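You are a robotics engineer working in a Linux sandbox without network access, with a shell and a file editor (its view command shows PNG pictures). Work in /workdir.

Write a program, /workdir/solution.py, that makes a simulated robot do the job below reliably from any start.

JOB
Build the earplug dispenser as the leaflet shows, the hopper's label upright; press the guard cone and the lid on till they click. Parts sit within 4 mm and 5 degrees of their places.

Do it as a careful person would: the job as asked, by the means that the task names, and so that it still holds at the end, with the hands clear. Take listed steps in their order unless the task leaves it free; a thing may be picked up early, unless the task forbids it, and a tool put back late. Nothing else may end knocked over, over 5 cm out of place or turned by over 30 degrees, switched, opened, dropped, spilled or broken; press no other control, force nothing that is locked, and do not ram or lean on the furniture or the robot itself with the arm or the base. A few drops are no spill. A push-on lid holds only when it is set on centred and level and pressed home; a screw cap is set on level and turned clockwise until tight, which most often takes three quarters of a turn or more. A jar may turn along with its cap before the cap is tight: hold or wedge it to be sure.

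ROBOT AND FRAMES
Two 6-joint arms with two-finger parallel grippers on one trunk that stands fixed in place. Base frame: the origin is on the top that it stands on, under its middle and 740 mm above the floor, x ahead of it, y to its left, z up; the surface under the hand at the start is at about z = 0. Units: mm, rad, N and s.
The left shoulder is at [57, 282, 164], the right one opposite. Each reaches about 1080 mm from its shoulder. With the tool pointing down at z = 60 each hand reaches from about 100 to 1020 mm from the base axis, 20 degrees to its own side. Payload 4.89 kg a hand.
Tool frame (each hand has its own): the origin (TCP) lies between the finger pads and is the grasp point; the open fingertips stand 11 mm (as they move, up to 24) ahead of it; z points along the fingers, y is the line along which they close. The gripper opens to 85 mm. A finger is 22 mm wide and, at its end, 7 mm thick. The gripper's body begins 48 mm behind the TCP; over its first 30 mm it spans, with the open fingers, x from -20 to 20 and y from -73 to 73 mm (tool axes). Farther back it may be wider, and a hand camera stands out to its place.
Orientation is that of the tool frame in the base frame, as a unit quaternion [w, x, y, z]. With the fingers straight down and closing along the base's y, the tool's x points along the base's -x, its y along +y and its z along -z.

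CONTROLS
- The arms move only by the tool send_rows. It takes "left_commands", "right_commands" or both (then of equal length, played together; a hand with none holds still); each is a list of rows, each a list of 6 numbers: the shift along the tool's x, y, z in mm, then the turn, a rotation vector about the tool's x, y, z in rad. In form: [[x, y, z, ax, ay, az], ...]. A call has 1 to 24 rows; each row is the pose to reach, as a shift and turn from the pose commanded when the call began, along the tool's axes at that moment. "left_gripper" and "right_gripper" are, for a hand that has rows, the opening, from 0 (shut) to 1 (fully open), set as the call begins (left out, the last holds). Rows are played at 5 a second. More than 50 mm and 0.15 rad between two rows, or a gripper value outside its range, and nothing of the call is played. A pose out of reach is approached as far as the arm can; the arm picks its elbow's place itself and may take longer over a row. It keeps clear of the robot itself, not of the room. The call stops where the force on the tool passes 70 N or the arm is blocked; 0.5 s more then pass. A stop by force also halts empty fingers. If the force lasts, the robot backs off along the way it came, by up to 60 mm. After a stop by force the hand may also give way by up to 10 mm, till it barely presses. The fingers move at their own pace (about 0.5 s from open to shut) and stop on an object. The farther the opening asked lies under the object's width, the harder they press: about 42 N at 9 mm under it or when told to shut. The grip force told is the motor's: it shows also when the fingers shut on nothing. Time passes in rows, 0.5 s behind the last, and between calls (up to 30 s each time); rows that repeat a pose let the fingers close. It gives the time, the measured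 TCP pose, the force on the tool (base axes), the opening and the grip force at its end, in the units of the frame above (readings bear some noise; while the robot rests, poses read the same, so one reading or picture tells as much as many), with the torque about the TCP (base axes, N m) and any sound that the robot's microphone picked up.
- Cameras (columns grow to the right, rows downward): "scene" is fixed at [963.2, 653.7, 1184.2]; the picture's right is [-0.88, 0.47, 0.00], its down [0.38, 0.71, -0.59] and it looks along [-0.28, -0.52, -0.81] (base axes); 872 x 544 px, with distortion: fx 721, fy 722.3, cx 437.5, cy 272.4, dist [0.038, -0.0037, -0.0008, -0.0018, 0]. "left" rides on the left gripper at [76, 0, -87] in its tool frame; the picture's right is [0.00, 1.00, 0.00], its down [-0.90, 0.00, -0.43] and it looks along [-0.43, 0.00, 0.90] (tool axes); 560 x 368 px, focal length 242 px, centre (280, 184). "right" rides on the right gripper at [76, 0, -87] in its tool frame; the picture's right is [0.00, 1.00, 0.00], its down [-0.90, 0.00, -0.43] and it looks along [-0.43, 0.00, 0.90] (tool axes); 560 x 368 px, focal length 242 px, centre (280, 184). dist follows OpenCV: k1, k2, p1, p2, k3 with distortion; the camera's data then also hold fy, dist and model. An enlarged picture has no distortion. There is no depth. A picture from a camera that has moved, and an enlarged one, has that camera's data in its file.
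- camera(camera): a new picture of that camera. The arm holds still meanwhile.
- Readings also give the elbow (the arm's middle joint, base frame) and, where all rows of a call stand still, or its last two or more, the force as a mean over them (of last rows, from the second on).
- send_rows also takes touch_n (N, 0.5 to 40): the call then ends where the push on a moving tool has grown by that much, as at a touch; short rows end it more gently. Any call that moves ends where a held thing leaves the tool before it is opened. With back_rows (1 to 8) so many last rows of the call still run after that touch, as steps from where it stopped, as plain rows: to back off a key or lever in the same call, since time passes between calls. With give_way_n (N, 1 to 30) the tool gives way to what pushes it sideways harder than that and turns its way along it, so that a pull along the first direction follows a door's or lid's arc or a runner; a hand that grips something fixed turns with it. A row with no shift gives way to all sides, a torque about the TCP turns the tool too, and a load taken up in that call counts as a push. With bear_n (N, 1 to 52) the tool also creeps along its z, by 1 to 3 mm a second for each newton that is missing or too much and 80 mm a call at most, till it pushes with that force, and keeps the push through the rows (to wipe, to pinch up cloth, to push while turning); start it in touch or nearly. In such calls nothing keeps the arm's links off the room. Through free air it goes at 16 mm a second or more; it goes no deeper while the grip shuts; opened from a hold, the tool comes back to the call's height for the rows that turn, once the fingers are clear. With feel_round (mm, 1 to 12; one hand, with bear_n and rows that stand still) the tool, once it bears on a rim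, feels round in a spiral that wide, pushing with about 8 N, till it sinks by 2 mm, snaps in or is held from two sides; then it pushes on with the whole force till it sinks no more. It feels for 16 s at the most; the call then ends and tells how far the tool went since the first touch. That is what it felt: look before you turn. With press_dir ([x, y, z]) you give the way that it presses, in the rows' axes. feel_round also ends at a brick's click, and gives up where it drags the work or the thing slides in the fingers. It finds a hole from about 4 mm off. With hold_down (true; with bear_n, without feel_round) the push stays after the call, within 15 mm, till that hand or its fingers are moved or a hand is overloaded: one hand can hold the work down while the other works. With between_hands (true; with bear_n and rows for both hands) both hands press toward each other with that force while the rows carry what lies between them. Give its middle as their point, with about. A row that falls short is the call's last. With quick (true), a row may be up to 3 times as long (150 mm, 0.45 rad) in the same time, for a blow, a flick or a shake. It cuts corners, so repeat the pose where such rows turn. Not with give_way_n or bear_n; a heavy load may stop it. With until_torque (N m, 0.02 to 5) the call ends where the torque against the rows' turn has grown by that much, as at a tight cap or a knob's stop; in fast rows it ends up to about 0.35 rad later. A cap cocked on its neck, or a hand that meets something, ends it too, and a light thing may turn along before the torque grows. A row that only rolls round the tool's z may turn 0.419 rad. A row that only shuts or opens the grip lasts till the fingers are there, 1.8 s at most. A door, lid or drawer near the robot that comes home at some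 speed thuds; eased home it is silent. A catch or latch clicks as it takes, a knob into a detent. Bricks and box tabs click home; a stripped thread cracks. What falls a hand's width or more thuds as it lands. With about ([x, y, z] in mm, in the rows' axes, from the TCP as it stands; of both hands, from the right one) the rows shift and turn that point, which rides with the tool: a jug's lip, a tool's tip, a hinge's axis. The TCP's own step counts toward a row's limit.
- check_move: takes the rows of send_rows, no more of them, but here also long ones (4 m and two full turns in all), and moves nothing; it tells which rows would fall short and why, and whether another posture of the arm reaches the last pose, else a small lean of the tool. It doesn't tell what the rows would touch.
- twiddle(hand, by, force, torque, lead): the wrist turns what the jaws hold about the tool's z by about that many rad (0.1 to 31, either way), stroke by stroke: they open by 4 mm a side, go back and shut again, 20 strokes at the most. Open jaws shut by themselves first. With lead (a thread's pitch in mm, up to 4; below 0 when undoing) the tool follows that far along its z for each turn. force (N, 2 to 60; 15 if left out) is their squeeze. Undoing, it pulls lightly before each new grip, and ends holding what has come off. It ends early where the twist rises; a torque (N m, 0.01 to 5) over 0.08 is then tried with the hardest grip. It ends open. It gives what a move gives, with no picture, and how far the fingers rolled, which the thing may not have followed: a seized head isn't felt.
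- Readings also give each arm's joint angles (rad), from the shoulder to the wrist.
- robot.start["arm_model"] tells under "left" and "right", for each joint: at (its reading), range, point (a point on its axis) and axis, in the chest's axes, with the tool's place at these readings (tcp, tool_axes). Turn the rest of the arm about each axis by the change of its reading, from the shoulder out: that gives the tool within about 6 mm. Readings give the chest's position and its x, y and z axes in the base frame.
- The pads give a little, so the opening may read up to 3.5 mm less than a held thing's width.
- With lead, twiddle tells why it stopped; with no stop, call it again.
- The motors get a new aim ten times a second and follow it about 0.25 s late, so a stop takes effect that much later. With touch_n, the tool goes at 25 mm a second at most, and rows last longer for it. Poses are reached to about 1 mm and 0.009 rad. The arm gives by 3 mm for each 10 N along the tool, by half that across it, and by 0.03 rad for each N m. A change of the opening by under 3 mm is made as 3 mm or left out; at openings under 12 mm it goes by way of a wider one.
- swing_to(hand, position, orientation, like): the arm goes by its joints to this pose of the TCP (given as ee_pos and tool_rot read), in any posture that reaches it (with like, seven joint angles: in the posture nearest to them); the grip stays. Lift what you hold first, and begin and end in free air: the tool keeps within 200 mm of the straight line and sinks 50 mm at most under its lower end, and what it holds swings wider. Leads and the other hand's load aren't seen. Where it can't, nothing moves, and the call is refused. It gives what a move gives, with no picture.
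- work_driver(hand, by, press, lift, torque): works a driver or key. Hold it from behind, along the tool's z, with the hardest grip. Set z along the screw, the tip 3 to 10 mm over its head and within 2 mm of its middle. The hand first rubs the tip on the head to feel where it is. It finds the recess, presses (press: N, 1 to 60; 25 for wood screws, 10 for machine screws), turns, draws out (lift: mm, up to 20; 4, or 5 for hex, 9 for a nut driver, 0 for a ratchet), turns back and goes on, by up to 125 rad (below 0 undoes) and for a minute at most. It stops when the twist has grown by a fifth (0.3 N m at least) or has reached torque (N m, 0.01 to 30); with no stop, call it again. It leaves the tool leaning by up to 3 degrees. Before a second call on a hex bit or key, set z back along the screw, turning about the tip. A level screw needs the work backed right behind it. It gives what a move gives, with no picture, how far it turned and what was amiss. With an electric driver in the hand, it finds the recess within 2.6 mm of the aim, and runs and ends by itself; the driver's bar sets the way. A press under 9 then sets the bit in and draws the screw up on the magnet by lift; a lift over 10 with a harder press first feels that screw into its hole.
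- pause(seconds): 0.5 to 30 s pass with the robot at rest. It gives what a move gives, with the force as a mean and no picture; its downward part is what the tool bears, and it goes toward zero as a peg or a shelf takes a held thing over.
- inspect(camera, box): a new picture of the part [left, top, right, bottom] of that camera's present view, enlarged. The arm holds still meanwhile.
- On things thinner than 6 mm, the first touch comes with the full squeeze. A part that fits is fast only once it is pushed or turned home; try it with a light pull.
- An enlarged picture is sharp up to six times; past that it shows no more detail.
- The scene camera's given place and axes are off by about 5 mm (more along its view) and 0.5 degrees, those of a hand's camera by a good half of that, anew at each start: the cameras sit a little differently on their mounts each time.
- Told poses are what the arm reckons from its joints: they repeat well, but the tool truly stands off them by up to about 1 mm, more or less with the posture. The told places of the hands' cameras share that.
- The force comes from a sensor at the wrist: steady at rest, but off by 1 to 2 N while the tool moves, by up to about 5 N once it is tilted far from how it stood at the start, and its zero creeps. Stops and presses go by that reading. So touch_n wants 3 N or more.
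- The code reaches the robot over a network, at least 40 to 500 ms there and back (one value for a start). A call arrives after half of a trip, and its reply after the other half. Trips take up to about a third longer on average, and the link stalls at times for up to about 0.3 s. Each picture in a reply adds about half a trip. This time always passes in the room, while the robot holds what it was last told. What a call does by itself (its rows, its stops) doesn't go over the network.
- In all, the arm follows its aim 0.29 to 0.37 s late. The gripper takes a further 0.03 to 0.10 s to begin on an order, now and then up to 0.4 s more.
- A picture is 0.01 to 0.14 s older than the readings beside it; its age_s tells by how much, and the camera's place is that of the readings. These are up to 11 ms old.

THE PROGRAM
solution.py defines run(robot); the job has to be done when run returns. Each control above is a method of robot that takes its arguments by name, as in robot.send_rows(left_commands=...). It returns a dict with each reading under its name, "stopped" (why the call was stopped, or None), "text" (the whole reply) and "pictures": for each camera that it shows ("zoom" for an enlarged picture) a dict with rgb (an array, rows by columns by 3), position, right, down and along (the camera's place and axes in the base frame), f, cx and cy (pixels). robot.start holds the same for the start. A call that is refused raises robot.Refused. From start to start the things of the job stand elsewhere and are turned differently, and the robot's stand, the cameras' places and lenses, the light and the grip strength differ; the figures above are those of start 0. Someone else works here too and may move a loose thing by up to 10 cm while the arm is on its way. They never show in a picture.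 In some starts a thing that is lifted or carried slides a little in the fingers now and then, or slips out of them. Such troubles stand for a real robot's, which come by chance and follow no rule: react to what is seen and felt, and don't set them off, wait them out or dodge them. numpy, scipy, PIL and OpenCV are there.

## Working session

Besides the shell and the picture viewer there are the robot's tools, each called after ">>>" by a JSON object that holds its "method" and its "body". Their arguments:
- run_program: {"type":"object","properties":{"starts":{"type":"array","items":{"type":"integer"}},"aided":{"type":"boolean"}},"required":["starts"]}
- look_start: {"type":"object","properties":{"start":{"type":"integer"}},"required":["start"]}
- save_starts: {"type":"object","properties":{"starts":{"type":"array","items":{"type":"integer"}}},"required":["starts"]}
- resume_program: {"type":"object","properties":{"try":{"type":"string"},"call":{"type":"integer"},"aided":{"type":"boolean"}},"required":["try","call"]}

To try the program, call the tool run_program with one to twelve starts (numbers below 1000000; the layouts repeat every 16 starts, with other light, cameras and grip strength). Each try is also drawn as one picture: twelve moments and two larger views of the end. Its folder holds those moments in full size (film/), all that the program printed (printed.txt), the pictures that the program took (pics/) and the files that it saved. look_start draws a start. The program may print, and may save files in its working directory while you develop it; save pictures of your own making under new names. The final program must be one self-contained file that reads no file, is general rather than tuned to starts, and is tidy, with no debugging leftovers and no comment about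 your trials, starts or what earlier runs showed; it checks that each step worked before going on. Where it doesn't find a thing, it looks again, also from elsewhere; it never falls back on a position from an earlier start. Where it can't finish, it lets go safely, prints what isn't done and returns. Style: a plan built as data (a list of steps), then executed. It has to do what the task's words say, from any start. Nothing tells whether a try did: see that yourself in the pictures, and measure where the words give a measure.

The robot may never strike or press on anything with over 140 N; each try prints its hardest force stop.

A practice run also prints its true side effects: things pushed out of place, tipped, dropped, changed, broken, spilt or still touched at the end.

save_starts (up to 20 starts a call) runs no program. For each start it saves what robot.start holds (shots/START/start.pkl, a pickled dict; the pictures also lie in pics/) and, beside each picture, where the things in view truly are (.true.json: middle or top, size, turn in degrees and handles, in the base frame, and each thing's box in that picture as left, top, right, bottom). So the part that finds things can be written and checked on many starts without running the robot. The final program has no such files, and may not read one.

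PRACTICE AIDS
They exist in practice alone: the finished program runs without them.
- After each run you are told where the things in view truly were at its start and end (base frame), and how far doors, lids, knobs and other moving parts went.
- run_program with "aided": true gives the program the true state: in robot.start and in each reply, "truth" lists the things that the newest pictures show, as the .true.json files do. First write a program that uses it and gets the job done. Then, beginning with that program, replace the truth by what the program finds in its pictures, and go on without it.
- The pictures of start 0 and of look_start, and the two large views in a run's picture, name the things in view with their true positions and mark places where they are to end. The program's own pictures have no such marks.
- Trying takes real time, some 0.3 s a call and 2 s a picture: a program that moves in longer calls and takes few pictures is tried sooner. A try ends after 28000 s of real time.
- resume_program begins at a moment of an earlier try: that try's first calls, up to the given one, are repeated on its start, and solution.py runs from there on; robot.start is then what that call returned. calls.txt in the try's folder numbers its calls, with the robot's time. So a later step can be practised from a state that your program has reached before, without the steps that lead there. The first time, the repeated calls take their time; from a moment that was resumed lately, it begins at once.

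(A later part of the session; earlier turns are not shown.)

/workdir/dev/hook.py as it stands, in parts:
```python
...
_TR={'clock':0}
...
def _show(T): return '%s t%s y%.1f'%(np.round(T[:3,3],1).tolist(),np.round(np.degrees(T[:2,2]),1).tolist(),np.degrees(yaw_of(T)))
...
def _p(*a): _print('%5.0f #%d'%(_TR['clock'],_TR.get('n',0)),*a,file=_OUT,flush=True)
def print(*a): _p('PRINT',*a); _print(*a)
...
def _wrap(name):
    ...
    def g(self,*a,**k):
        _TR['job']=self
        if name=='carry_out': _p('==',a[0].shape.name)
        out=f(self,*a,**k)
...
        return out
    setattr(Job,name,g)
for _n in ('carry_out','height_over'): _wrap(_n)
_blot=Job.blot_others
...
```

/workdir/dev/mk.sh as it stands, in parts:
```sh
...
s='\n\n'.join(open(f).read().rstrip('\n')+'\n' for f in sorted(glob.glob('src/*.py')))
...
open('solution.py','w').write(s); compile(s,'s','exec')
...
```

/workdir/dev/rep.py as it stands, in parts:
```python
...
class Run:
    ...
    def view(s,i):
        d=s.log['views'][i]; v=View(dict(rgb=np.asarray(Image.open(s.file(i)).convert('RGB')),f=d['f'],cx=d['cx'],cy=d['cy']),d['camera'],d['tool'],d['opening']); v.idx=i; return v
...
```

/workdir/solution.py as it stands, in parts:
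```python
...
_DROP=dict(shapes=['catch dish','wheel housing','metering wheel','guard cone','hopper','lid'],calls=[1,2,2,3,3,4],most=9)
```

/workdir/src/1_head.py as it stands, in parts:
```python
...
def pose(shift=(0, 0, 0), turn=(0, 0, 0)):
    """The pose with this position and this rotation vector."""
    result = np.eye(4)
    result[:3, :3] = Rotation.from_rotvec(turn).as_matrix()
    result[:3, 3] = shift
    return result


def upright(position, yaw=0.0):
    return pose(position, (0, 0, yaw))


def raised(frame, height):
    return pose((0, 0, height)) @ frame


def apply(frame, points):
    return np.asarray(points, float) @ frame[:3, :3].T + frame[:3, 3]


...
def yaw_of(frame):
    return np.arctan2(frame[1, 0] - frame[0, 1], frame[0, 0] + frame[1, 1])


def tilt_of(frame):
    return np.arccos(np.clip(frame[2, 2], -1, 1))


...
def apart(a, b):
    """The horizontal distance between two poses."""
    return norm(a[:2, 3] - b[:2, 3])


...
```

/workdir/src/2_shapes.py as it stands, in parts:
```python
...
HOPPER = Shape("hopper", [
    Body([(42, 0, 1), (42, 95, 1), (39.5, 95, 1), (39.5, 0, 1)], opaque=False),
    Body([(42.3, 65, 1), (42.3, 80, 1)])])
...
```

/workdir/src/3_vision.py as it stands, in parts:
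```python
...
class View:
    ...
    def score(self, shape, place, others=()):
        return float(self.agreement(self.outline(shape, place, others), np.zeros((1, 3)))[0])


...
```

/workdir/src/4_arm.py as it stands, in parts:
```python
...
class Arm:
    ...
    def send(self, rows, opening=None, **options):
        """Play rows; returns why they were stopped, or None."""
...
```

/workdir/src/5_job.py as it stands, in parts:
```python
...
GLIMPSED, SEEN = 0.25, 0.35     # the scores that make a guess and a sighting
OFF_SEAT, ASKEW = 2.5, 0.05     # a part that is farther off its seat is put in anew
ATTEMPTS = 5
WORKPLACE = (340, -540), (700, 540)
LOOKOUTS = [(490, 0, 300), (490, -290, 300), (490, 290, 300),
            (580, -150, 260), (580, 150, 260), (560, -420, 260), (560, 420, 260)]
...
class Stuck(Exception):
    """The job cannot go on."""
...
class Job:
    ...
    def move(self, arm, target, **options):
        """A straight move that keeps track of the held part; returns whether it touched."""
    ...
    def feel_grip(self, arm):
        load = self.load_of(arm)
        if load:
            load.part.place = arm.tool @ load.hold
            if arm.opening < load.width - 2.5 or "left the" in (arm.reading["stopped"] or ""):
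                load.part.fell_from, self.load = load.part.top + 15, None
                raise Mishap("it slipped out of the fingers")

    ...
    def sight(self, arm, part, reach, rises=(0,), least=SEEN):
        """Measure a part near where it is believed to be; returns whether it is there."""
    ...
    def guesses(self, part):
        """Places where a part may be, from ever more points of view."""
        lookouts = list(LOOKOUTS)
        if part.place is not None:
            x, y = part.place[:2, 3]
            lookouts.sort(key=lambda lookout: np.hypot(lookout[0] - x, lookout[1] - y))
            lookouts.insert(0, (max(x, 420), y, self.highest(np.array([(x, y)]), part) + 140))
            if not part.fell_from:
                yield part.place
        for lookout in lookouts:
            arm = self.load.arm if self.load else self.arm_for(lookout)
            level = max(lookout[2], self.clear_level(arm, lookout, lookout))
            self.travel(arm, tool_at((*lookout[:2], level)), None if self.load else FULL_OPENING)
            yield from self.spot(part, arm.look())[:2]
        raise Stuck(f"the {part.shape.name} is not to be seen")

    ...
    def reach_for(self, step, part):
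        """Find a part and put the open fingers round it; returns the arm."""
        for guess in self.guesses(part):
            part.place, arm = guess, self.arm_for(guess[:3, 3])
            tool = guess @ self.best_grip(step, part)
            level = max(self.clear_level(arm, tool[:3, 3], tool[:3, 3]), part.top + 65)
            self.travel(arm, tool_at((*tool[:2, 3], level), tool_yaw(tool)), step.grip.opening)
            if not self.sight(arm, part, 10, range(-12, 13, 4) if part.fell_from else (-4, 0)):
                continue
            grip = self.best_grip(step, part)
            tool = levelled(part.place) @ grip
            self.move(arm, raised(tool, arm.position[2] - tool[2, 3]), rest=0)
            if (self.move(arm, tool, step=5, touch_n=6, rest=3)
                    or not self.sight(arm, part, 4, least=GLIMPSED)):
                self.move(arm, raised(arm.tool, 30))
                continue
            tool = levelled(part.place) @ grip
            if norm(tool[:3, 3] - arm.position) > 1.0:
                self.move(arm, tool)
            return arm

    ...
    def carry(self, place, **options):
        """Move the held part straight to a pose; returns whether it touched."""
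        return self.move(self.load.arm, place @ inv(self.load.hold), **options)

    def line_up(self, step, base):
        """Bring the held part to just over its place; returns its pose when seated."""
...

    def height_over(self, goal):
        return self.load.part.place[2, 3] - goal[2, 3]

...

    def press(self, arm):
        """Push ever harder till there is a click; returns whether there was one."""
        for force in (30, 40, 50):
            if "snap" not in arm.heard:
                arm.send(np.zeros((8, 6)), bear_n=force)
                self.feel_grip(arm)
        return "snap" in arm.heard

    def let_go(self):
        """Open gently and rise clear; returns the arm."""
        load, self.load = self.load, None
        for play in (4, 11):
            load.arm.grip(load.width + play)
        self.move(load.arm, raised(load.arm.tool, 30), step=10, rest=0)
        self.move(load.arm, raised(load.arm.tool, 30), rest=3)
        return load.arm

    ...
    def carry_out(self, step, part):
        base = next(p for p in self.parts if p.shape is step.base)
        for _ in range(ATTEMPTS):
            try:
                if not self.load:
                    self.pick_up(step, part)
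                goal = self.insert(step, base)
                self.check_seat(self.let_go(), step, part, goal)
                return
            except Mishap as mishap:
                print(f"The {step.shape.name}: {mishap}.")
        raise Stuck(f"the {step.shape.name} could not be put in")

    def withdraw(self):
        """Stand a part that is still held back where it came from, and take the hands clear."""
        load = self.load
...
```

View /workdir/view/a.png

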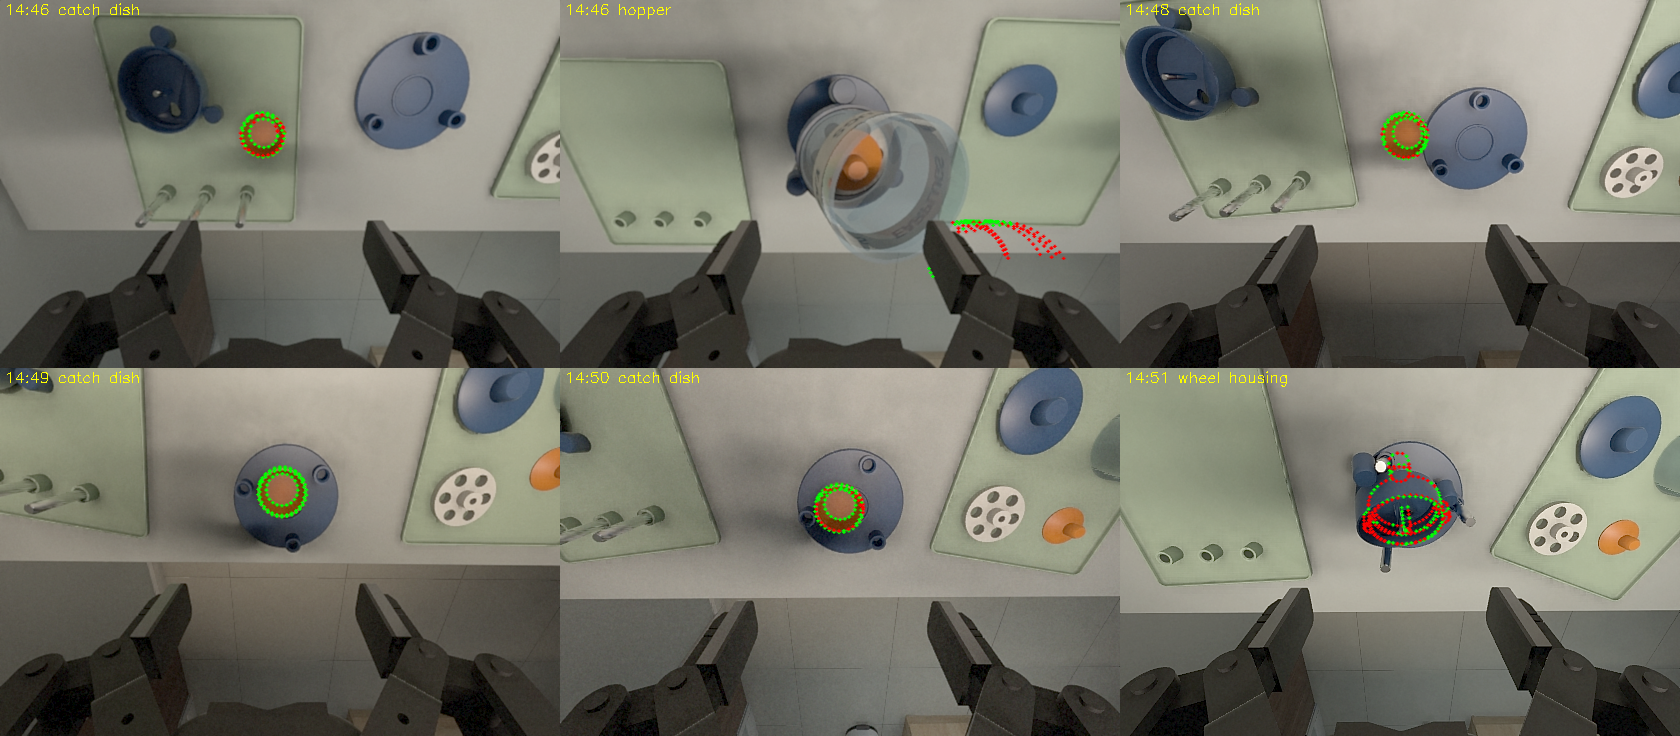

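```bash
cd /workdir; python3 - <<'P'
s=open('src/5_job.py').read()
def rep(a,b):
    global s
    assert s.count(a)==1,(s.count(a),a)
    s=s.replace(a,b)
def between(a,b,new):
    global s
    i=s.index(a); j=s.index(b,i); s=s[:i]+new+s[j:]
rep("""            if not part.fell_from:
                yield part.place
""","""            yield part.place
""")
rep("""            if not self.sight(arm, part, 10, range(-12, 13, 4) if part.fell_from else (-4, 0)):
""","""            rises, least = (range(-12, 13, 4), GLIMPSED) if part.fell_from else ((-4, 0), SEEN)
            if not self.sight(arm, part, 10, rises, least):
""")
between("    def height_over(","    def press(",'''    def is_home(self, step, goal):
        return abs(self.load.part.place[2, 3] - goal[2, 3]) < step.slack

    def insert(self, step, base):
        """Lower the held part into its seat, and press it home if it clicks; returns its pose."""
        arm = self.load.arm
        for attempt in range(ATTEMPTS):
            goal = self.line_up(step, base)
            arm.heard = ""
            touched = self.carry(raised(goal, -7), step=1.5, touch_n=8)
            if attempt and touched and not self.is_home(step, goal):
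                arm.send(np.zeros((4, 6)), bear_n=10, feel_round=4)
                self.feel_grip(arm)
            if step.clicks and self.is_home(step, goal):
                self.press(arm)
            if CLICK in arm.heard if step.clicks else self.is_home(step, goal):
                return goal
            self.move(arm, raised(arm.tool, step.depth + 20), step=10)
        raise Stuck(f"the {step.shape.name} does not go home")

''')
between("    def press(","    def let_go(",'''    def press(self, arm):
        """Push ever harder till there is a click."""
        for force in (30, 40, 50):
            if CLICK not in arm.heard:
                arm.send(np.zeros((8, 6)), bear_n=force)
                self.feel_grip(arm)

''')
rep("ATTEMPTS = 5\n",'ATTEMPTS = 5\nCLICK = "snap"                  # as the microphone reports it\n')
rep("""                print(f"The {step.shape.name}: {mishap}.")
""","""                print(f"The {step.shape.name}: {mishap}.")
                seat = base.place @ pose(step.seat)
                if part.fell_from and apart(seat, part.place) < 15:
                    part.place = upright(seat[:3, 3], yaw_of(part.place))
""")
open('src/5_job.py','w').write(s)
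s=open('dev/hook.py').read()
s=s.replace("""        if name=='height_over': _p('   height over seat %.1f'%out,_show(inv(a[0])@self.load.part.place),'F',self.load.arm.force.tolist())""",
"""        if name=='is_home': _p('   is_home',out,_show(inv(a[1])@self.load.part.place),'F',self.load.arm.force.tolist())
        if name=='line_up' and _DROP and _DROP.get('miss') and _TR.setdefault('missed',[]).count(self.load.part)<_DROP['miss'][0] and self.load.part.shape.name in _DROP['miss'][2]:
            _TR['missed'].append(self.load.part); ang=_TR['rng'].uniform(0,6.28); out=pose(_DROP['miss'][1]*np.array([np.cos(ang),np.sin(ang),0]))@out
            self.carry(raised(out,a[0].depth+6)); _p('      ! forced miss',self.load.part.shape.name)""")
s=s.replace("('carry_out','height_over')","('carry_out','is_home','line_up')")
open('dev/hook.py','w').write(s)
P
grep -h "heard\|sound" runs/01[2-5]*/trace.txt | sed 's/.*! //' | sort | uniq -c | sort -rn | head
python3 - <<'P'
# margins of the look after release, and label up/down scores
exec(open('/workdir/dev/rep.py').read().split("if __name__")[0])
import re
out={}
for d in sorted(glob.glob('/workdir/runs/01[23]_start*')):
    T=open(d+'/trace.txt').read().split('\n'); r=Run(d[-11:-8]+':'+d[-2:])
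    for n,l in enumerate(T):
        if ('==' in l or 'is built' in l) and 'moved' in T[n-1]:
            i=int(re.search(r' v(\d+) ',T[n-1])[1]); f=[f for f in r.fits if f['view']==i][-1]; sh=globals()[f['shape']]
            shift=apply(inv(f['place'])@f['out'],sh.middle)-sh.middle
            out.setdefault(f['shape'],[]).append((norm(shift[:2]),shift[2],np.degrees(tilt_of(f['out'])),float(re.search(r' (0\.\d\d) ',T[n-1])[1])))
    f=[f for f in r.fits if f['shape']=='HOPPER' and r.log['views'][f['view']]['f']>260][0]; v=r.view(f['view'])
    out.setdefault('label',[]).append((v.score(HOPPER,f['out']),v.score(HOPPER,f['out']@pose((0,0,95),(np.pi,0,0))),0,0))
for k,v in out.items(): v=np.array(v); print(k,len(v),'min',v.min(0),'max',v.max(0))
v=np.array(out['label']); print((v[:,0]-v[:,1]).round(2))
P
```

```text
     49 send_rows heard: snap
DISH 21 min [ 0.018 -0.349  0.017  0.66 ] max [2.405 0.602 0.21  0.9  ]
LEG 63 min [ 0.098 -1.609  0.058  0.67 ] max [1.676 1.427 1.585 0.9  ]
HOUSING 21 min [ 0.062 -0.387  0.101  0.53 ] max [0.825 0.265 0.367 0.74 ]
WHEEL 21 min [ 0.091 -0.76   0.014  0.78 ] max [0.63  0.173 0.226 0.88 ]
CONE 21 min [ 0.031 -0.326  0.035  0.67 ] max [0.876 0.571 0.475 0.79 ]
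HOPPER 21 min [ 0.131 -0.506  0.049  0.5  ] max [1.471 0.398 0.707 0.6  ]
LID 21 min [ 0.068 -0.326  0.011  0.65 ] max [0.767 0.637 0.266 0.75 ]
label 21 min [0.49  0.379 0.    0.   ] max [0.634 0.505 0.    0.   ]
[0.13 0.12 0.11 0.13 0.12 0.13 0.13 0.13 0.13 0.12 0.13 0.11 0.12 0.11 0.11 0.13 0.15 0.13 0.14 0.13 0.14]
```

```bash
cd /workdir && ls -la . src dev && cat dev/mk.sh && wc -l src/* && cat src/1_head.py src/2_shapes.py
```

```text
.:
total 92
drwxr-xr-x  9 agent agent  4096 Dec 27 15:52 .
drwxr-xr-x 22 root  root   4096 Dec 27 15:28 ..
drwxr-xr-x  2 agent agent  4096 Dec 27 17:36 dev
drwxr-xr-x  2 agent agent  4096 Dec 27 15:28 pics
drwxr-xr-x 52 agent agent  4096 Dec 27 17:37 runs
drwxr-xr-x 18 agent agent  4096 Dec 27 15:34 shots
-rw-r--r--  1 agent agent 53256 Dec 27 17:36 solution.py
drwxr-xr-x  2 agent agent  4096 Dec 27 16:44 src
drwxr-xr-x  3 agent agent  4096 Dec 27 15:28 start0
drwxr-xr-x  2 agent agent  4096 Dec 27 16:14 view

dev:
total 112
drwxr-xr-x 2 agent agent  4096 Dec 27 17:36 .
drwxr-xr-x 9 agent agent  4096 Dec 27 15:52 ..
-rw-r--r-- 1 agent agent 17011 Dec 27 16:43 5_job_v1.txt
-rw-r--r-- 1 agent agent  1980 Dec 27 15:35 base.py
-rw-r--r-- 1 agent agent  2322 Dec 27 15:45 clear.py
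-rw-r--r-- 1 agent agent  1639 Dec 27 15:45 clear2.py
-rwxr-xr-x 1 agent agent   189 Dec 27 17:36 drops.sh
-rw-r--r-- 1 agent agent  9132 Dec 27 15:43 geo.py
-rw-r--r-- 1 agent agent   556 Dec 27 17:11 held.py
-rw-r--r-- 1 agent agent  6428 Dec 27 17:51 hook.py
-rw-r--r-- 1 agent agent   993 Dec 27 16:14 leaf.py
-rwxr-xr-x 1 agent agent   326 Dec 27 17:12 mk.sh
-rw-r--r-- 1 agent agent   293 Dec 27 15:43 mo14.pkl
-rw-r--r-- 1 agent agent   627 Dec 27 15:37 mont.py
-rw-r--r-- 1 agent agent  2385 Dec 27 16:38 rep.py
-rwxr-xr-x 1 agent agent   378 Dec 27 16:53 sum.sh
-rw-r--r-- 1 agent agent  1491 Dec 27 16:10 t1.py
-rw-r--r-- 1 agent agent  1051 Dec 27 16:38 t2.py
-rw-r--r-- 1 agent agent  2142 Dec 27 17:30 t3.py
-rw-r--r-- 1 agent agent   421 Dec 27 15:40 v1.py
-rw-r--r-- 1 agent agent   529 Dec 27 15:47 v2.py

src:
total 64
drwxr-xr-x 2 agent agent  4096 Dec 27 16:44 .
drwxr-xr-x 9 agent agent  4096 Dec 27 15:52 ..
-rw-r--r-- 1 agent agent  2333 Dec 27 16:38 1_head.py
-rw-r--r-- 1 agent agent  6799 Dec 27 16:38 2_shapes.py
-rw-r--r-- 1 agent agent 13594 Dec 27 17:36 3_vision.py
-rw-r--r-- 1 agent agent  3774 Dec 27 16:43 4_arm.py
-rw-r--r-- 1 agent agent 20949 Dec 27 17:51 5_job.py
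#!/bin/bash
cd /workdir; python3 - "$@" <<'P'
import glob,sys
s='\n\n'.join(open(f).read().rstrip('\n')+'\n' for f in sorted(glob.glob('src/*.py')))
if 'final' not in sys.argv: s+=open('dev/hook.py').read()+'\n_DROP='+(sys.argv[1] if len(sys.argv)>1 else 'None')+'\n'
open('solution.py','w').write(s); compile(s,'s','exec')
P
   83 src/1_head.py
  147 src/2_shapes.py
  257 src/3_vision.py
   93 src/4_arm.py
  463 src/5_job.py
 1043 total
"""Builds the earplug dispenser of the leaflet with two arms and their hand cameras.

Every part is a body of revolution, so it is found by fitting its circles to the edges in a
picture. The part in the fingers and the place it goes to are measured by the same camera,
and the last millimetres are done by touch. Lengths are in mm, angles in rad, poses are 4x4.
"""
from dataclasses import dataclass

import cv2
import numpy as np
from numpy.linalg import inv, norm
from scipy.ndimage import gaussian_filter1d
from scipy.optimize import linear_sum_assignment
from scipy.spatial.transform import Rotation


# ------------------------------------------------------------------------------------ poses

def pose(shift=(0, 0, 0), turn=(0, 0, 0)):
    """The pose with this position and this rotation vector."""
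    result = np.eye(4)
    result[:3, :3] = Rotation.from_rotvec(turn).as_matrix()
    result[:3, 3] = shift
    return result


def upright(position, yaw=0.0):
    return pose(position, (0, 0, yaw))


def raised(frame, height):
    return pose((0, 0, height)) @ frame


def apply(frame, points):
    return np.asarray(points, float) @ frame[:3, :3].T + frame[:3, 3]


def rotvec(frame):
    return Rotation.from_matrix(frame[:3, :3]).as_rotvec()


def yaw_of(frame):
    return np.arctan2(frame[1, 0] - frame[0, 1], frame[0, 0] + frame[1, 1])


def tilt_of(frame):
    return np.arccos(np.clip(frame[2, 2], -1, 1))


def footing(frame):
    """The upright pose on the table under a pose."""
    return upright((*frame[:2, 3], 0), yaw_of(frame))


def apart(a, b):
    """The horizontal distance between two poses."""
    return norm(a[:2, 3] - b[:2, 3])


def spaced(radius, count, first=0.0):
    angles = first + 2 * np.pi * np.arange(count) / count
    return [(radius * np.cos(a), radius * np.sin(a)) for a in angles]


def grid(reach, step):
    """Horizontal shifts that cover a square of this half width."""
    line = np.arange(-np.floor(reach / step), np.floor(reach / step) + 1) * step
    return np.array([(x, y, 0.0) for x in line for y in line])


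FINGERS_DOWN = pose(turn=(0, np.pi, 0))


def tool_at(position, yaw=0.0):
    """The tool pointing down; at yaw 0 its camera is on the robot's side."""
    return upright(position, yaw) @ FINGERS_DOWN


def tool_yaw(tool):
    return yaw_of(tool @ FINGERS_DOWN)


# ----------------------------------------------------------------------------------- shapes

@dataclass
class Body:
    """A body of revolution: corners (radius, height, whether it shows as an edge) in order."""
    outline: list
    at: tuple = (0.0, 0.0)
    opaque: bool = True
    shiny: bool = False     # its sides mirror what is round them, so they count for less

    def sections(self):
        return [(*a[:2], *b[:2]) for a, b in zip(self.outline, self.outline[1:])]

    def edges(self, eye, spacing):
        """Points, with their directions, on the rims and on the sides as seen from the eye."""
        points, directions = [np.empty((0, 3))], [np.empty((0, 3))]
        for radius, height, shows in self.outline:
            if shows:
                count = max(12, int(2 * np.pi * radius / spacing))
                around = np.array(spaced(1.0, count))
                points.append(np.c_[radius * around + self.at, np.full(count, height)])
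                directions.append(np.c_[-around[:, 1], around[:, 0], np.zeros(count)])
        toward = eye[:2] - self.at
        for r0, z0, r1, z1 in self.sections():
            if r0 == r1 and z1 - z0 > 8 and norm(toward) > 1.2 * r0:
                heights = np.arange(z0 + 1.5, z1 - 1, spacing + 6 * self.shiny)
                for side in (-1, 1):
                    angle = np.arctan2(toward[1], toward[0]) + side * np.arccos(r0 / norm(toward))
                    line = self.at + r0 * np.array([np.cos(angle), np.sin(angle)])
                    points.append(np.c_[np.tile(line, (len(heights), 1)), heights])
                    directions.append(np.tile([0.0, 0.0, 1.0], (len(heights), 1)))
        return np.vstack(points), np.vstack(directions)

    def hides(self, eye, points):
        """Which of the points this body hides from the eye."""
        hidden = np.zeros(len(points), bool)
        if not self.opaque:
            return hidden
        ray = eye - points
        length = norm(ray, axis=1)
        dx, dy, dz = (ray / length[:, None]).T
        x, y, z = (points - (*self.at, 0)).T
        with np.errstate(all="ignore"):
            for r0, z0, r1, z1 in self.sections():
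                if z0 == z1:
                    way = (z0 - z) / dz
                    radius = np.hypot(x + way * dx, y + way * dy)
                    hidden |= (way > 0.4) & (way < length) & ((radius - r0) * (radius - r1) < 0)
                    continue
                slope = (r1 - r0) / (z1 - z0)
                radius, growth = r0 + slope * (z - z0), slope * dz
                a = dx * dx + dy * dy - growth * growth
                b = x * dx + y * dy - radius * growth
                root = np.sqrt(b * b - a * (x * x + y * y - radius * radius))
                for way in ((root - b) / a, (-root - b) / a):
                    height = z + way * dz
                    hidden |= (way > 0.4) & (way < length) & ((height - z0) * (height - z1) < 0)
        return hidden


@dataclass
class Block:
    """A box along the axes."""
    low: tuple
    high: tuple

    def hides(self, eye, points):
        with np.errstate(all="ignore"):
            ways = (np.array([self.low, self.high])[:, None] - points) / (eye - points)
        enter, leave = ways.min(axis=0).max(axis=1), ways.max(axis=0).min(axis=1)
        return (enter < leave) & (leave > 0) & (enter < 1)

    def points(self):
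        lines = [np.linspace(a, b, int((b - a) / 8) + 2) for a, b in zip(self.low, self.high)]
        return np.stack(np.meshgrid(*lines), axis=-1).reshape(-1, 3)


@dataclass(eq=False)
class Shape:
    """A part, with its origin on its axis at its lowest point."""
    name: str
    bodies: list
    fold: int = 0           # looks the same after a turn of 1/fold; 0 for any turn

    def __post_init__(self):
        corners = [(np.hypot(*b.at) + r, z) for b in self.bodies for r, z, _ in b.outline]
        self.radius, self.height = np.max(corners, axis=0)
        self.middle = np.array([0, 0, self.height / 2])
        self.size = np.hypot(self.radius, self.height / 2)

    def core(self):
        """What does not change as the part turns."""
        return Shape(self.name, [b for b in self.bodies if not any(b.at)])


SOCKETS = spaced(56, 3, np.pi / 2)

FOOT = Shape("foot", [
    Body([(70, 0, 0), (70, 11.8, 1), (68, 14.2, 1), (26, 14.2, 0), (26, 17.3, 1),
          (23.6, 17.3, 1), (22.3, 16.3, 1), (22.3, 14.2, 0), (0, 14.2, 0)]),
    *[Body([(10.5, 14.2, 1), (10.5, 36, 1), (8.15, 36, 1), (6.15, 34, 1), (6.15, 14.2, 0)], at)
      for at in SOCKETS]], 3)
DISH = Shape("catch dish", [
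    Body([(0, 0, 0), (21.5, 0, 0), (21.5, 4, 0), (29, 13, 1), (29, 24, 1), (26.9, 24, 1),
          (20, 4, 1), (0, 4, 0)])])
LEG = Shape("leg", [
    Body([(0, 0, 0), (4.5, 0, 0), (5.95, 1.7, 1), (5.95, 88, 0), (4.46, 90, 1), (0, 90, 0)], shiny=True)])
RACK = Shape("rack", [Body([(11, 0, 1), (11, 20, 1), (8.3, 20, 1), (8.3, 0, 0)])])
RACKED_LEG = Shape("leg", RACK.bodies + LEG.bodies)
HOUSING = Shape("wheel housing", [
    Body([(0, 13, 0), (46, 13, 1), (46, 43.8, 1), (44, 43.8, 1), (42.6, 42.2, 0), (42.6, 29.8, 1),
          (39, 29.8, 1), (39, 16.3, 1), (4, 16.3, 0), (4, 53, 0), (2.5, 55, 1), (0, 55, 0)]),
    *[Body([(0, 0, 0), (11, 0, 1), (11, 19.5, 1), (9.9, 21.8, 1), (0, 21.8, 0)], at)
      for at in SOCKETS]], 3)
WHEEL = Shape("metering wheel", [
    Body([(0, 0, 0), (38, 0, 0), (38, 13, 1), (11, 13, 1), (11, 28, 1), (4.4, 28, 1), (4.4, 0, 0)]),
    *[Body([(7.9, 13, 1)], at) for at in spaced(26, 6)]], 6)
CONE = Shape("guard cone", [
    Body([(0, 0, 0), (27, 0, 0), (27, 2, 1), (9, 12, 1), (9, 25, 1), (7, 28, 1), (0, 28, 0)])])
HOPPER = Shape("hopper", [
    Body([(42, 0, 1), (42, 95, 1), (39.5, 95, 1), (39.5, 0, 1)], opaque=False),
    Body([(42.3, 65, 1), (42.3, 80, 1)])])
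LID = Shape("lid", [
    Body([(0, 0, 0), (39, 0, 0), (39, 7, 0), (44, 7, 1), (44, 11, 1), (13, 13, 1), (13, 30, 1),
          (11, 33, 1), (0, 33, 0)])])


CAMERA = Block((20, -20, -120), (100, 20, -70))


def fingertip(opening):
    """How far the fingertips stand ahead of the TCP; they swing on links of 57 mm."""
    return np.sqrt(57.0 ** 2 - (opening / 2 - 5.5) ** 2) - 32.5


def gripper_blocks(opening):
    """The gripper, a little enlarged, in the tool's frame."""
    inner, tip = opening / 2 + 0.6, fingertip(opening)
    blocks = [Block((-21, -74, -80), (21, 74, -47))]
    for depth, gap, thickness, front, back in ((11.7, 0, 8, tip + 0.8, tip - 39),
                                               (8, 3, 16, tip - 10, tip - 39),
                                               (15, 3, 36, tip - 34, -48)):
        blocks.append(Block((-depth, inner + gap, back), (depth, inner + thickness, front)))
        blocks.append(Block((-depth, -inner - thickness, back), (depth, -inner - gap, front)))
    return blocks
```

```bash
cd /workdir && cat src/3_vision.py
```

```text
# ----------------------------------------------------------------------------------- vision

@dataclass
class Outline:
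    points: np.ndarray      # in the base frame
    pixels: np.ndarray
    normals: np.ndarray     # in the picture
    whole: int              # how many points there would be with nothing in the way


class View:
    """A picture without distortion, with the pose of its camera and the edges that it shows."""

    def __init__(self, picture, camera, tool, opening):
        self.rgb = np.asarray(picture["rgb"], np.float32)
        self.focal = picture["f"]
        self.centre = np.array([picture["cx"], picture["cy"]]) - 0.5
        self.camera, self.tool = camera, tool
        self.size = np.array(self.rgb.shape[1::-1])
        self.gripper = (gripper_blocks(opening), tool)
        self.smooth = cv2.GaussianBlur(self.rgb, (0, 0), 1.0)
        gx, gy = (cv2.Sobel(self.smooth, -1, *order) / 8 for order in ((1, 0), (0, 1)))
        doubled = np.dstack([(gx * gx - gy * gy).sum(axis=2), 2 * (gx * gy).sum(axis=2)])
        power = norm(doubled, axis=2)
        self.grain = max(0.25, float(np.sqrt(np.percentile(power, 40))))
        angle = np.arctan2(doubled[..., 1], doubled[..., 0]) / 2
        across = np.dstack([np.cos(angle), np.sin(angle)])
        pixels = np.dstack(np.meshgrid(*map(np.arange, self.size))).astype(np.float32)
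        crest = power >= np.maximum(*(cv2.remap(power, pixels + way, None, cv2.INTER_LINEAR)
                                      for way in (across, -across)))
        # The edges' crests, as doubled angles with a length that levels off at about 1.
        crests = doubled * (crest / (power + (3 * self.grain) ** 2))[..., None]
        self.edge_field = 2.3 * cv2.GaussianBlur(crests, (0, 0), 0.9)

    def project(self, points):
        local = (points - self.camera[:3, 3]) @ self.camera[:3, :3]
        return local[..., :2] / np.maximum(local[..., 2:], 1e-3) * self.focal + self.centre

    def inside(self, pixels, margin=3):
        return ((pixels > margin) & (pixels < self.size - 1 - margin)).all(axis=-1)

    def pixel_size(self, point):
        return max(20.0, (point - self.camera[:3, 3]) @ self.camera[:3, 2]) / self.focal

    def outline(self, shape, place, others=(), gap=5.0):
        """The edges that a shape would show here, with other (shape, pose) pairs in the way."""
        eye = self.camera[:3, 3]
        spacing = gap * self.pixel_size(apply(place, shape.middle))
        edges = [body.edges(apply(inv(place), eye), spacing) for body in shape.bodies]
        points = apply(place, np.vstack([e[0] for e in edges]))
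        directions = np.vstack([e[1] for e in edges]) @ place[:3, :3].T
        counts = []
        for bodies, frame in [(shape.bodies, place), *((s.bodies, p) for s, p in others), self.gripper]:
            back = inv(frame)
            for body in bodies:
                free = ~body.hides(apply(back, eye), apply(back, points))
                points, directions = points[free], directions[free]
            counts.append(len(points))
        pixels = self.project(points)
        along = self.project(points + 0.1 * directions) - pixels
        along /= norm(along, axis=1)[:, None] + 1e-12
        return Outline(points, pixels, along[:, ::-1] * (1, -1), counts[0])

    def agreement(self, outline, shifts):
        """For each shift of an outline, how well the picture's edges run along it (0 to 1)."""
        if len(outline.points) < 8:
            return np.zeros(len(shifts))
        pixels = self.project(outline.points + shifts[:, None]).clip(-9, 9999).astype(np.float32)
        seen = cv2.remap(self.edge_field, pixels, None, cv2.INTER_LINEAR)
        nx, ny = outline.normals.T
        fewest = max(0.6 * len(outline.points), 0.4 * outline.whole)
        return ((seen * np.c_[nx * nx - ny * ny, 2 * nx * ny]).sum(axis=(1, 2))
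                / np.maximum(self.inside(pixels).sum(axis=1), fewest))

    def nearest_edges(self, pixels, normals, reach):
        """How far along each normal the picture's edge lies, and how clear it is (0 to 1)."""
        steps = np.arange(-reach - 3, reach + 3.1, 0.5)
        across = pixels[:, None] + steps[:, None] * normals[:, None]
        along = normals[:, None, ::-1] * (1, -1)
        profile = np.mean([cv2.remap(self.rgb, (across + k * along).astype(np.float32), None,
                                     cv2.INTER_LINEAR, borderMode=cv2.BORDER_REPLICATE)
                           for k in range(-2, 3)], axis=0)
        slope = 2 * norm(gaussian_filter1d(profile, 1.8, axis=1, order=1), axis=2)
        before, here, after = slope[:, :-2], slope[:, 1:-1], slope[:, 2:]
        offsets = steps[1:-1] + 0.25 * (before - after) / np.minimum(before - 2 * here + after, -1e-6)
        peaks = (here > before) & (here >= after) & (abs(offsets) < reach)
        clarity = np.where(peaks, here ** 2 / (here ** 2 + (3 * self.grain) ** 2), 0)
        best = (clarity * np.exp(-2 * np.where(peaks, offsets / reach, 0) ** 2)).argmax(axis=1)
        rows = np.arange(len(pixels))
        return np.where(peaks, offsets, 0)[rows, best], clarity[rows, best]

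    def pulls(self, shape, place, others, reach):
        """Edge points, the way (per mm) that moves each along its normal, offsets and weights."""
        outline = self.outline(shape, place, others)
        inside = self.inside(outline.pixels)
        points, pixels, normals = outline.points[inside], outline.pixels[inside], outline.normals[inside]
        if not len(points):
            return points, points, np.empty(0), np.empty(0)
        offsets, clarity = self.nearest_edges(pixels, normals, reach)
        depth = (points - self.camera[:3, 3]) @ self.camera[:3, 2]
        ways = np.c_[normals * self.focal, -((pixels - self.centre) * normals).sum(axis=1)]
        weights = clarity ** 2 / (1 + (offsets / (0.3 * reach)) ** 2)
        return points, ways / depth[:, None] @ self.camera[:3, :3].T, offsets, weights

    def blot(self, shape, place, others=()):
        """Let a known shape's edges count for no other."""
        width = 1 + int(round(0.8 / self.pixel_size(place[:3, 3])))
        for x, y in self.outline(shape, place, others, gap=1.5).pixels.clip(-99, 9999).round():
            cv2.circle(self.edge_field, (int(x), int(y)), width, 0, -1)

    def score(self, shape, place, others=()):
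        return float(self.agreement(self.outline(shape, place, others), np.zeros((1, 3)))[0])


def leverage(points, ways, frame):
    """How the offsets change with a small shift and turn of the frame that carries the points."""
    local, ways = apply(inv(frame), points), ways @ frame[:3, :3]
    return np.c_[ways, np.cross(local, ways)]


def twist(frame):
    return np.r_[frame[:3, 3], rotvec(frame)]


REACHES = (5, 4, 3, 3, 2, 2, 2)
EDGE_NOISE = 1.5            # pixels, with an allowance for neighbours that err alike
STANDING = (20, 20, 0.25, 0.002, 0.002, 0.2)
LEANING = (20, 20, 3.0, 0.06, 0.06, 0.2)
IN_HAND = (1.0, 1.0, 3.0, 0.02, 0.08, 0.1)


def fit(shape, place, view, freedom, others=(), expected=None, pivot=None):
    """Refine a pose on the edges; freedom is how far it may plausibly be from the expected."""
    pivot = pose(shape.middle) if pivot is None else pivot
    frame = place @ pivot
    home = frame if expected is None else expected @ pivot
    stiffness = np.diag(1 / np.square(freedom))
    for reach in REACHES:
        points, ways, offsets, weights = view.pulls(shape, frame @ inv(pivot), others, reach)
        lever = leverage(points, ways, frame)
        weighted = lever.T * weights / EDGE_NOISE ** 2
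        step = np.linalg.solve(weighted @ lever + stiffness,
                               weighted @ offsets + stiffness @ twist(inv(frame) @ home))
        frame = frame @ pose(step[:3], step[3:])
    return frame @ inv(pivot)


def best_shifts(shape, place, view, shifts, others=(), count=1):
    """The shifted poses that agree best with the picture and lie apart, with their scores."""
    scores = view.agreement(view.outline(shape, place, others, gap=7.0), shifts)
    spread = 3 * view.pixel_size(apply(place, shape.middle))
    found = []
    for _ in range(count):
        best = scores.argmax()
        found.append((scores[best], pose(shifts[best]) @ place))
        scores = np.where(norm(shifts - shifts[best], axis=1) > spread, scores, -1)
    return found


def best_of(found):
    return max(found, key=lambda pair: pair[0])


def track(shape, expected, view, freedom, others=(), reach=5.0, rises=(0,)):
    """The score and pose of a shape that is within reach of where it is expected."""
    shifts = grid(reach, max(reach / 25, view.pixel_size(apply(expected, shape.middle))))
    fits = [fit(shape, expected, view, freedom, others)]
    for level in (raised(expected, rise) for rise in rises):
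        for _, start in best_shifts(shape, level, view, shifts, others, 2 if len(rises) == 1 else 1):
            fits.append(fit(shape, start, view, freedom, others, level))
    return best_of((view.score(shape, place, others), place) for place in fits)


def track_held(shape, hold, view):
    """The score and pose of a part in the fingers, where it may have slid or swung."""
    tool = view.tool
    slides = np.array([(x, 0, z) for x in np.arange(-7, 7.1, 0.35) for z in np.arange(-6, 26, 0.7)])
    peaks = [best_shifts(shape, tool @ pose(turn=(0, swing, 0)) @ hold, view, slides @ tool[:3, :3].T)[0]
             for swing in np.arange(-0.3, 0.31, 0.025)]
    peaks.sort(key=lambda peak: -peak[0])
    fits = [fit(shape, start, view, IN_HAND, expected=tool @ hold, pivot=inv(hold))
            for start in (tool @ hold, *(place for _, place in peaks[:3]))]
    return best_of((view.score(shape, place) + 0.03 * (place is fits[0]), place) for place in fits)


def best_turn(shape, place, view, others=()):
    if not shape.fold:
        return place
    period = 2 * np.pi / shape.fold
    turns = [place @ upright((0, 0, 0), yaw) for yaw in np.arange(-period / 2, period / 2, 0.03)]
    return max(turns, key=lambda turned: view.score(shape, turned, others))


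def best_lean(shape, place, view, others=()):
    """The leaning pose near this one that agrees best with the picture."""
    middle, steepest = apply(place, shape.middle), min(0.62, 20 / shape.height)
    step, ray = max(1.0, 1.2 * view.pixel_size(middle)), middle - view.camera[:3, 3]
    peaks = []
    for turn in grid(steepest, steepest / 5.1):
        if norm(turn) <= steepest:
            across = grid(3 + norm(turn) * shape.height / 2, step)
            shifts = np.vstack([across + share * ray for share in (-0.03, 0, 0.03)])
            leaning = place @ pose(shape.middle, turn) @ pose(-shape.middle)
            peaks += best_shifts(shape, leaning, view, shifts, others)
    return best_of(peaks)[1]


def candidates(shape, view, starts, reach, others=(), count=4, leaning=False):
    """The likeliest poses within a horizontal reach of some others, with their scores."""
    core, tile, peaks = shape.core(), 20.0, []
    for place in (pose(shift) @ start for start in starts for shift in grid(reach, 2 * tile)):
        middle = apply(place, shape.middle)
        if view.inside(view.project(middle), -20):
            step = max(0.8, 1.1 * view.pixel_size(middle))
            peaks += best_shifts(core, place, view, grid(tile + step / 2, step), others)
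    found, tried = [], []
    for _, place in sorted(peaks, key=lambda peak: -peak[0]):
        middle = apply(place, shape.middle)
        pixel, spread = view.project(middle), (8 if leaning else 20) / view.pixel_size(middle)
        if len(found) < count and all(norm(pixel - other) > spread for other in tried):
            tried.append(pixel)
            place = best_lean(core, place, view, others) if leaning else place
            found.append(track(shape, best_turn(shape, place, view, others), view,
                               LEANING if leaning else STANDING, others))
    return sorted(found, key=lambda peak: -peak[0])


def calibrate(mount, views, foot):
    """The camera's true mount on the tool and the foot's pose, from several views of the foot.

    The unknowns are the foot's pose, the mount's, and a small error in each of the arm's places.
    """
    freedom = np.r_[20, 20, 0.5, 0.002, 0.002, 0.2, [3.0] * 3, [0.006] * 3, [0.3] * 3 * len(views)]
    stiffness = np.diag(1 / freedom ** 2)
    found = np.zeros(len(freedom))
    feet = [seen for _, seen in views]
    for reach in (2, *REACHES[1:]):
        matrix, vector = stiffness.copy(), -stiffness @ found
        for k, (view, _) in enumerate(views):
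            slot = slice(12 + 3 * k, 15 + 3 * k)
            before = view.camera
            view.camera = pose(found[slot]) @ view.tool @ mount @ pose(found[6:9], found[9:12])
            place = foot @ pose(found[:3], found[3:6])
            seen = view.camera @ inv(before) @ feet[k] if feet[k] is not None else place
            points, ways, offsets, weights = view.pulls(FOOT, seen, (), reach)
            offsets = offsets + ((points - apply(place @ inv(seen), points)) * ways).sum(axis=1)
            lever = np.zeros((len(points), len(found)))
            lever[:, :6] = leverage(points, ways, place)
            lever[:, 6:12] = -leverage(points, ways, view.camera)
            lever[:, slot] = -ways
            matrix += lever.T * weights @ lever / EDGE_NOISE ** 2
            vector += lever.T * weights @ offsets / EDGE_NOISE ** 2
        found += np.linalg.solve(matrix, vector)
        feet = [None] * len(views)
    return mount @ pose(found[6:9], found[9:12]), foot @ pose(found[:3], found[3:6])
```

```bash
cd /workdir && cat src/4_arm.py
```

```text
# ------------------------------------------------------------------------------------- arms

FULL_OPENING = 85.0


def camera_pose(picture):
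    result = pose(picture["position"])
    axes = np.column_stack([picture["right"], picture["down"], picture["along"]])
    result[:3, :3] = Rotation.from_matrix(axes).as_matrix()
    return result


class Arm:
    """One arm with its gripper and camera."""

    def __init__(self, robot, side):
        self.robot, self.side = robot, side
        self.sign = 1 if side == "left" else -1
        self.reading = robot.start
        self.lens = robot.start["pictures"][side]
        self.mount = inv(self.tool) @ camera_pose(self.lens)
        self.heard = ""

    @property
    def tool(self):
        w, x, y, z = self.reading[self.side + "_tool_rot"]
        return pose(self.reading[self.side + "_ee_pos"], Rotation.from_quat([x, y, z, w]).as_rotvec())

    @property
    def position(self):
        return self.tool[:3, 3]

    @property
    def opening(self):
        return self.reading[self.side + "_opening"]

    @property
    def force(self):
        return np.array(self.reading[self.side + "_contact_force"])

    def send(self, rows, opening=None, **options):
        """Play rows; returns why they were stopped, or None."""
        options[self.side + "_commands"] = np.round(rows, 5).tolist()
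        if opening is not None:
            options[self.side + "_gripper"] = float(np.clip(opening / FULL_OPENING, 0, 1))
        self.reading = self.robot.send_rows(**options)
        self.heard += self.reading["text"]
        return self.reading["stopped"]

    def move(self, target, step=35.0, opening=None, rest=2, **options):
        """Go straight to a pose, by at most step a row; returns why it was stopped, or None."""
        while True:
            way = twist(inv(self.tool) @ target)
            count = max(1, int(np.ceil(max(norm(way[:3]) / step, norm(way[3:]) / 0.12))))
            shares = np.arange(1, count + 1) / count
            if step > 10 and count > 1:
                shares = np.r_[0.4 / count, shares[:-1], 1 - 0.4 / count, 1]
            shares = np.r_[shares, np.ones(rest)]
            stopped = self.send(np.outer(shares[:24], way), opening, **options)
            if stopped or shares[:24][-1] == 1:
                return stopped

    def grip(self, opening):
        return self.send(np.zeros((3, 6)), opening)

    def rest(self):
        self.reading = self.robot.pause(seconds=0.5)

    def look(self, points=None):
        """A picture, enlarged to hold just these points if there are any."""
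        if points is None:
            picture = self.robot.camera(camera=self.side)["pictures"][self.side]
        else:
            local = apply(inv(self.tool @ self.mount), points)
            pixels = local[:, :2] / np.maximum(local[:, 2:], 20) * self.lens["f"]
            pixels += (self.lens["cx"], self.lens["cy"])
            size = np.array(self.lens["rgb"].shape[1::-1])
            share = np.clip(np.max(np.ptp(pixels, axis=0) / size), 0.2, 1.0)
            corner = np.clip((pixels.min(axis=0) + pixels.max(axis=0) - share * size) / 2,
                             0, (1 - share) * size)
            box = [int(v) for v in (*corner, *(corner + share * size))]
            picture = self.robot.inspect(camera=self.side, box=box)["pictures"]["zoom"]
        return View(picture, self.tool @ self.mount, self.tool, self.opening)


def hull(shape, place, margin):
    """Points round a shape, to frame it in a picture."""
    points = [(body.at[0] + x, body.at[1] + y, z + rise)
              for body in shape.bodies for radius, z, _ in body.outline
              for x, y in spaced(radius + margin, 8) for rise in (-margin / 2, margin / 2)]
    return apply(place, points)
```

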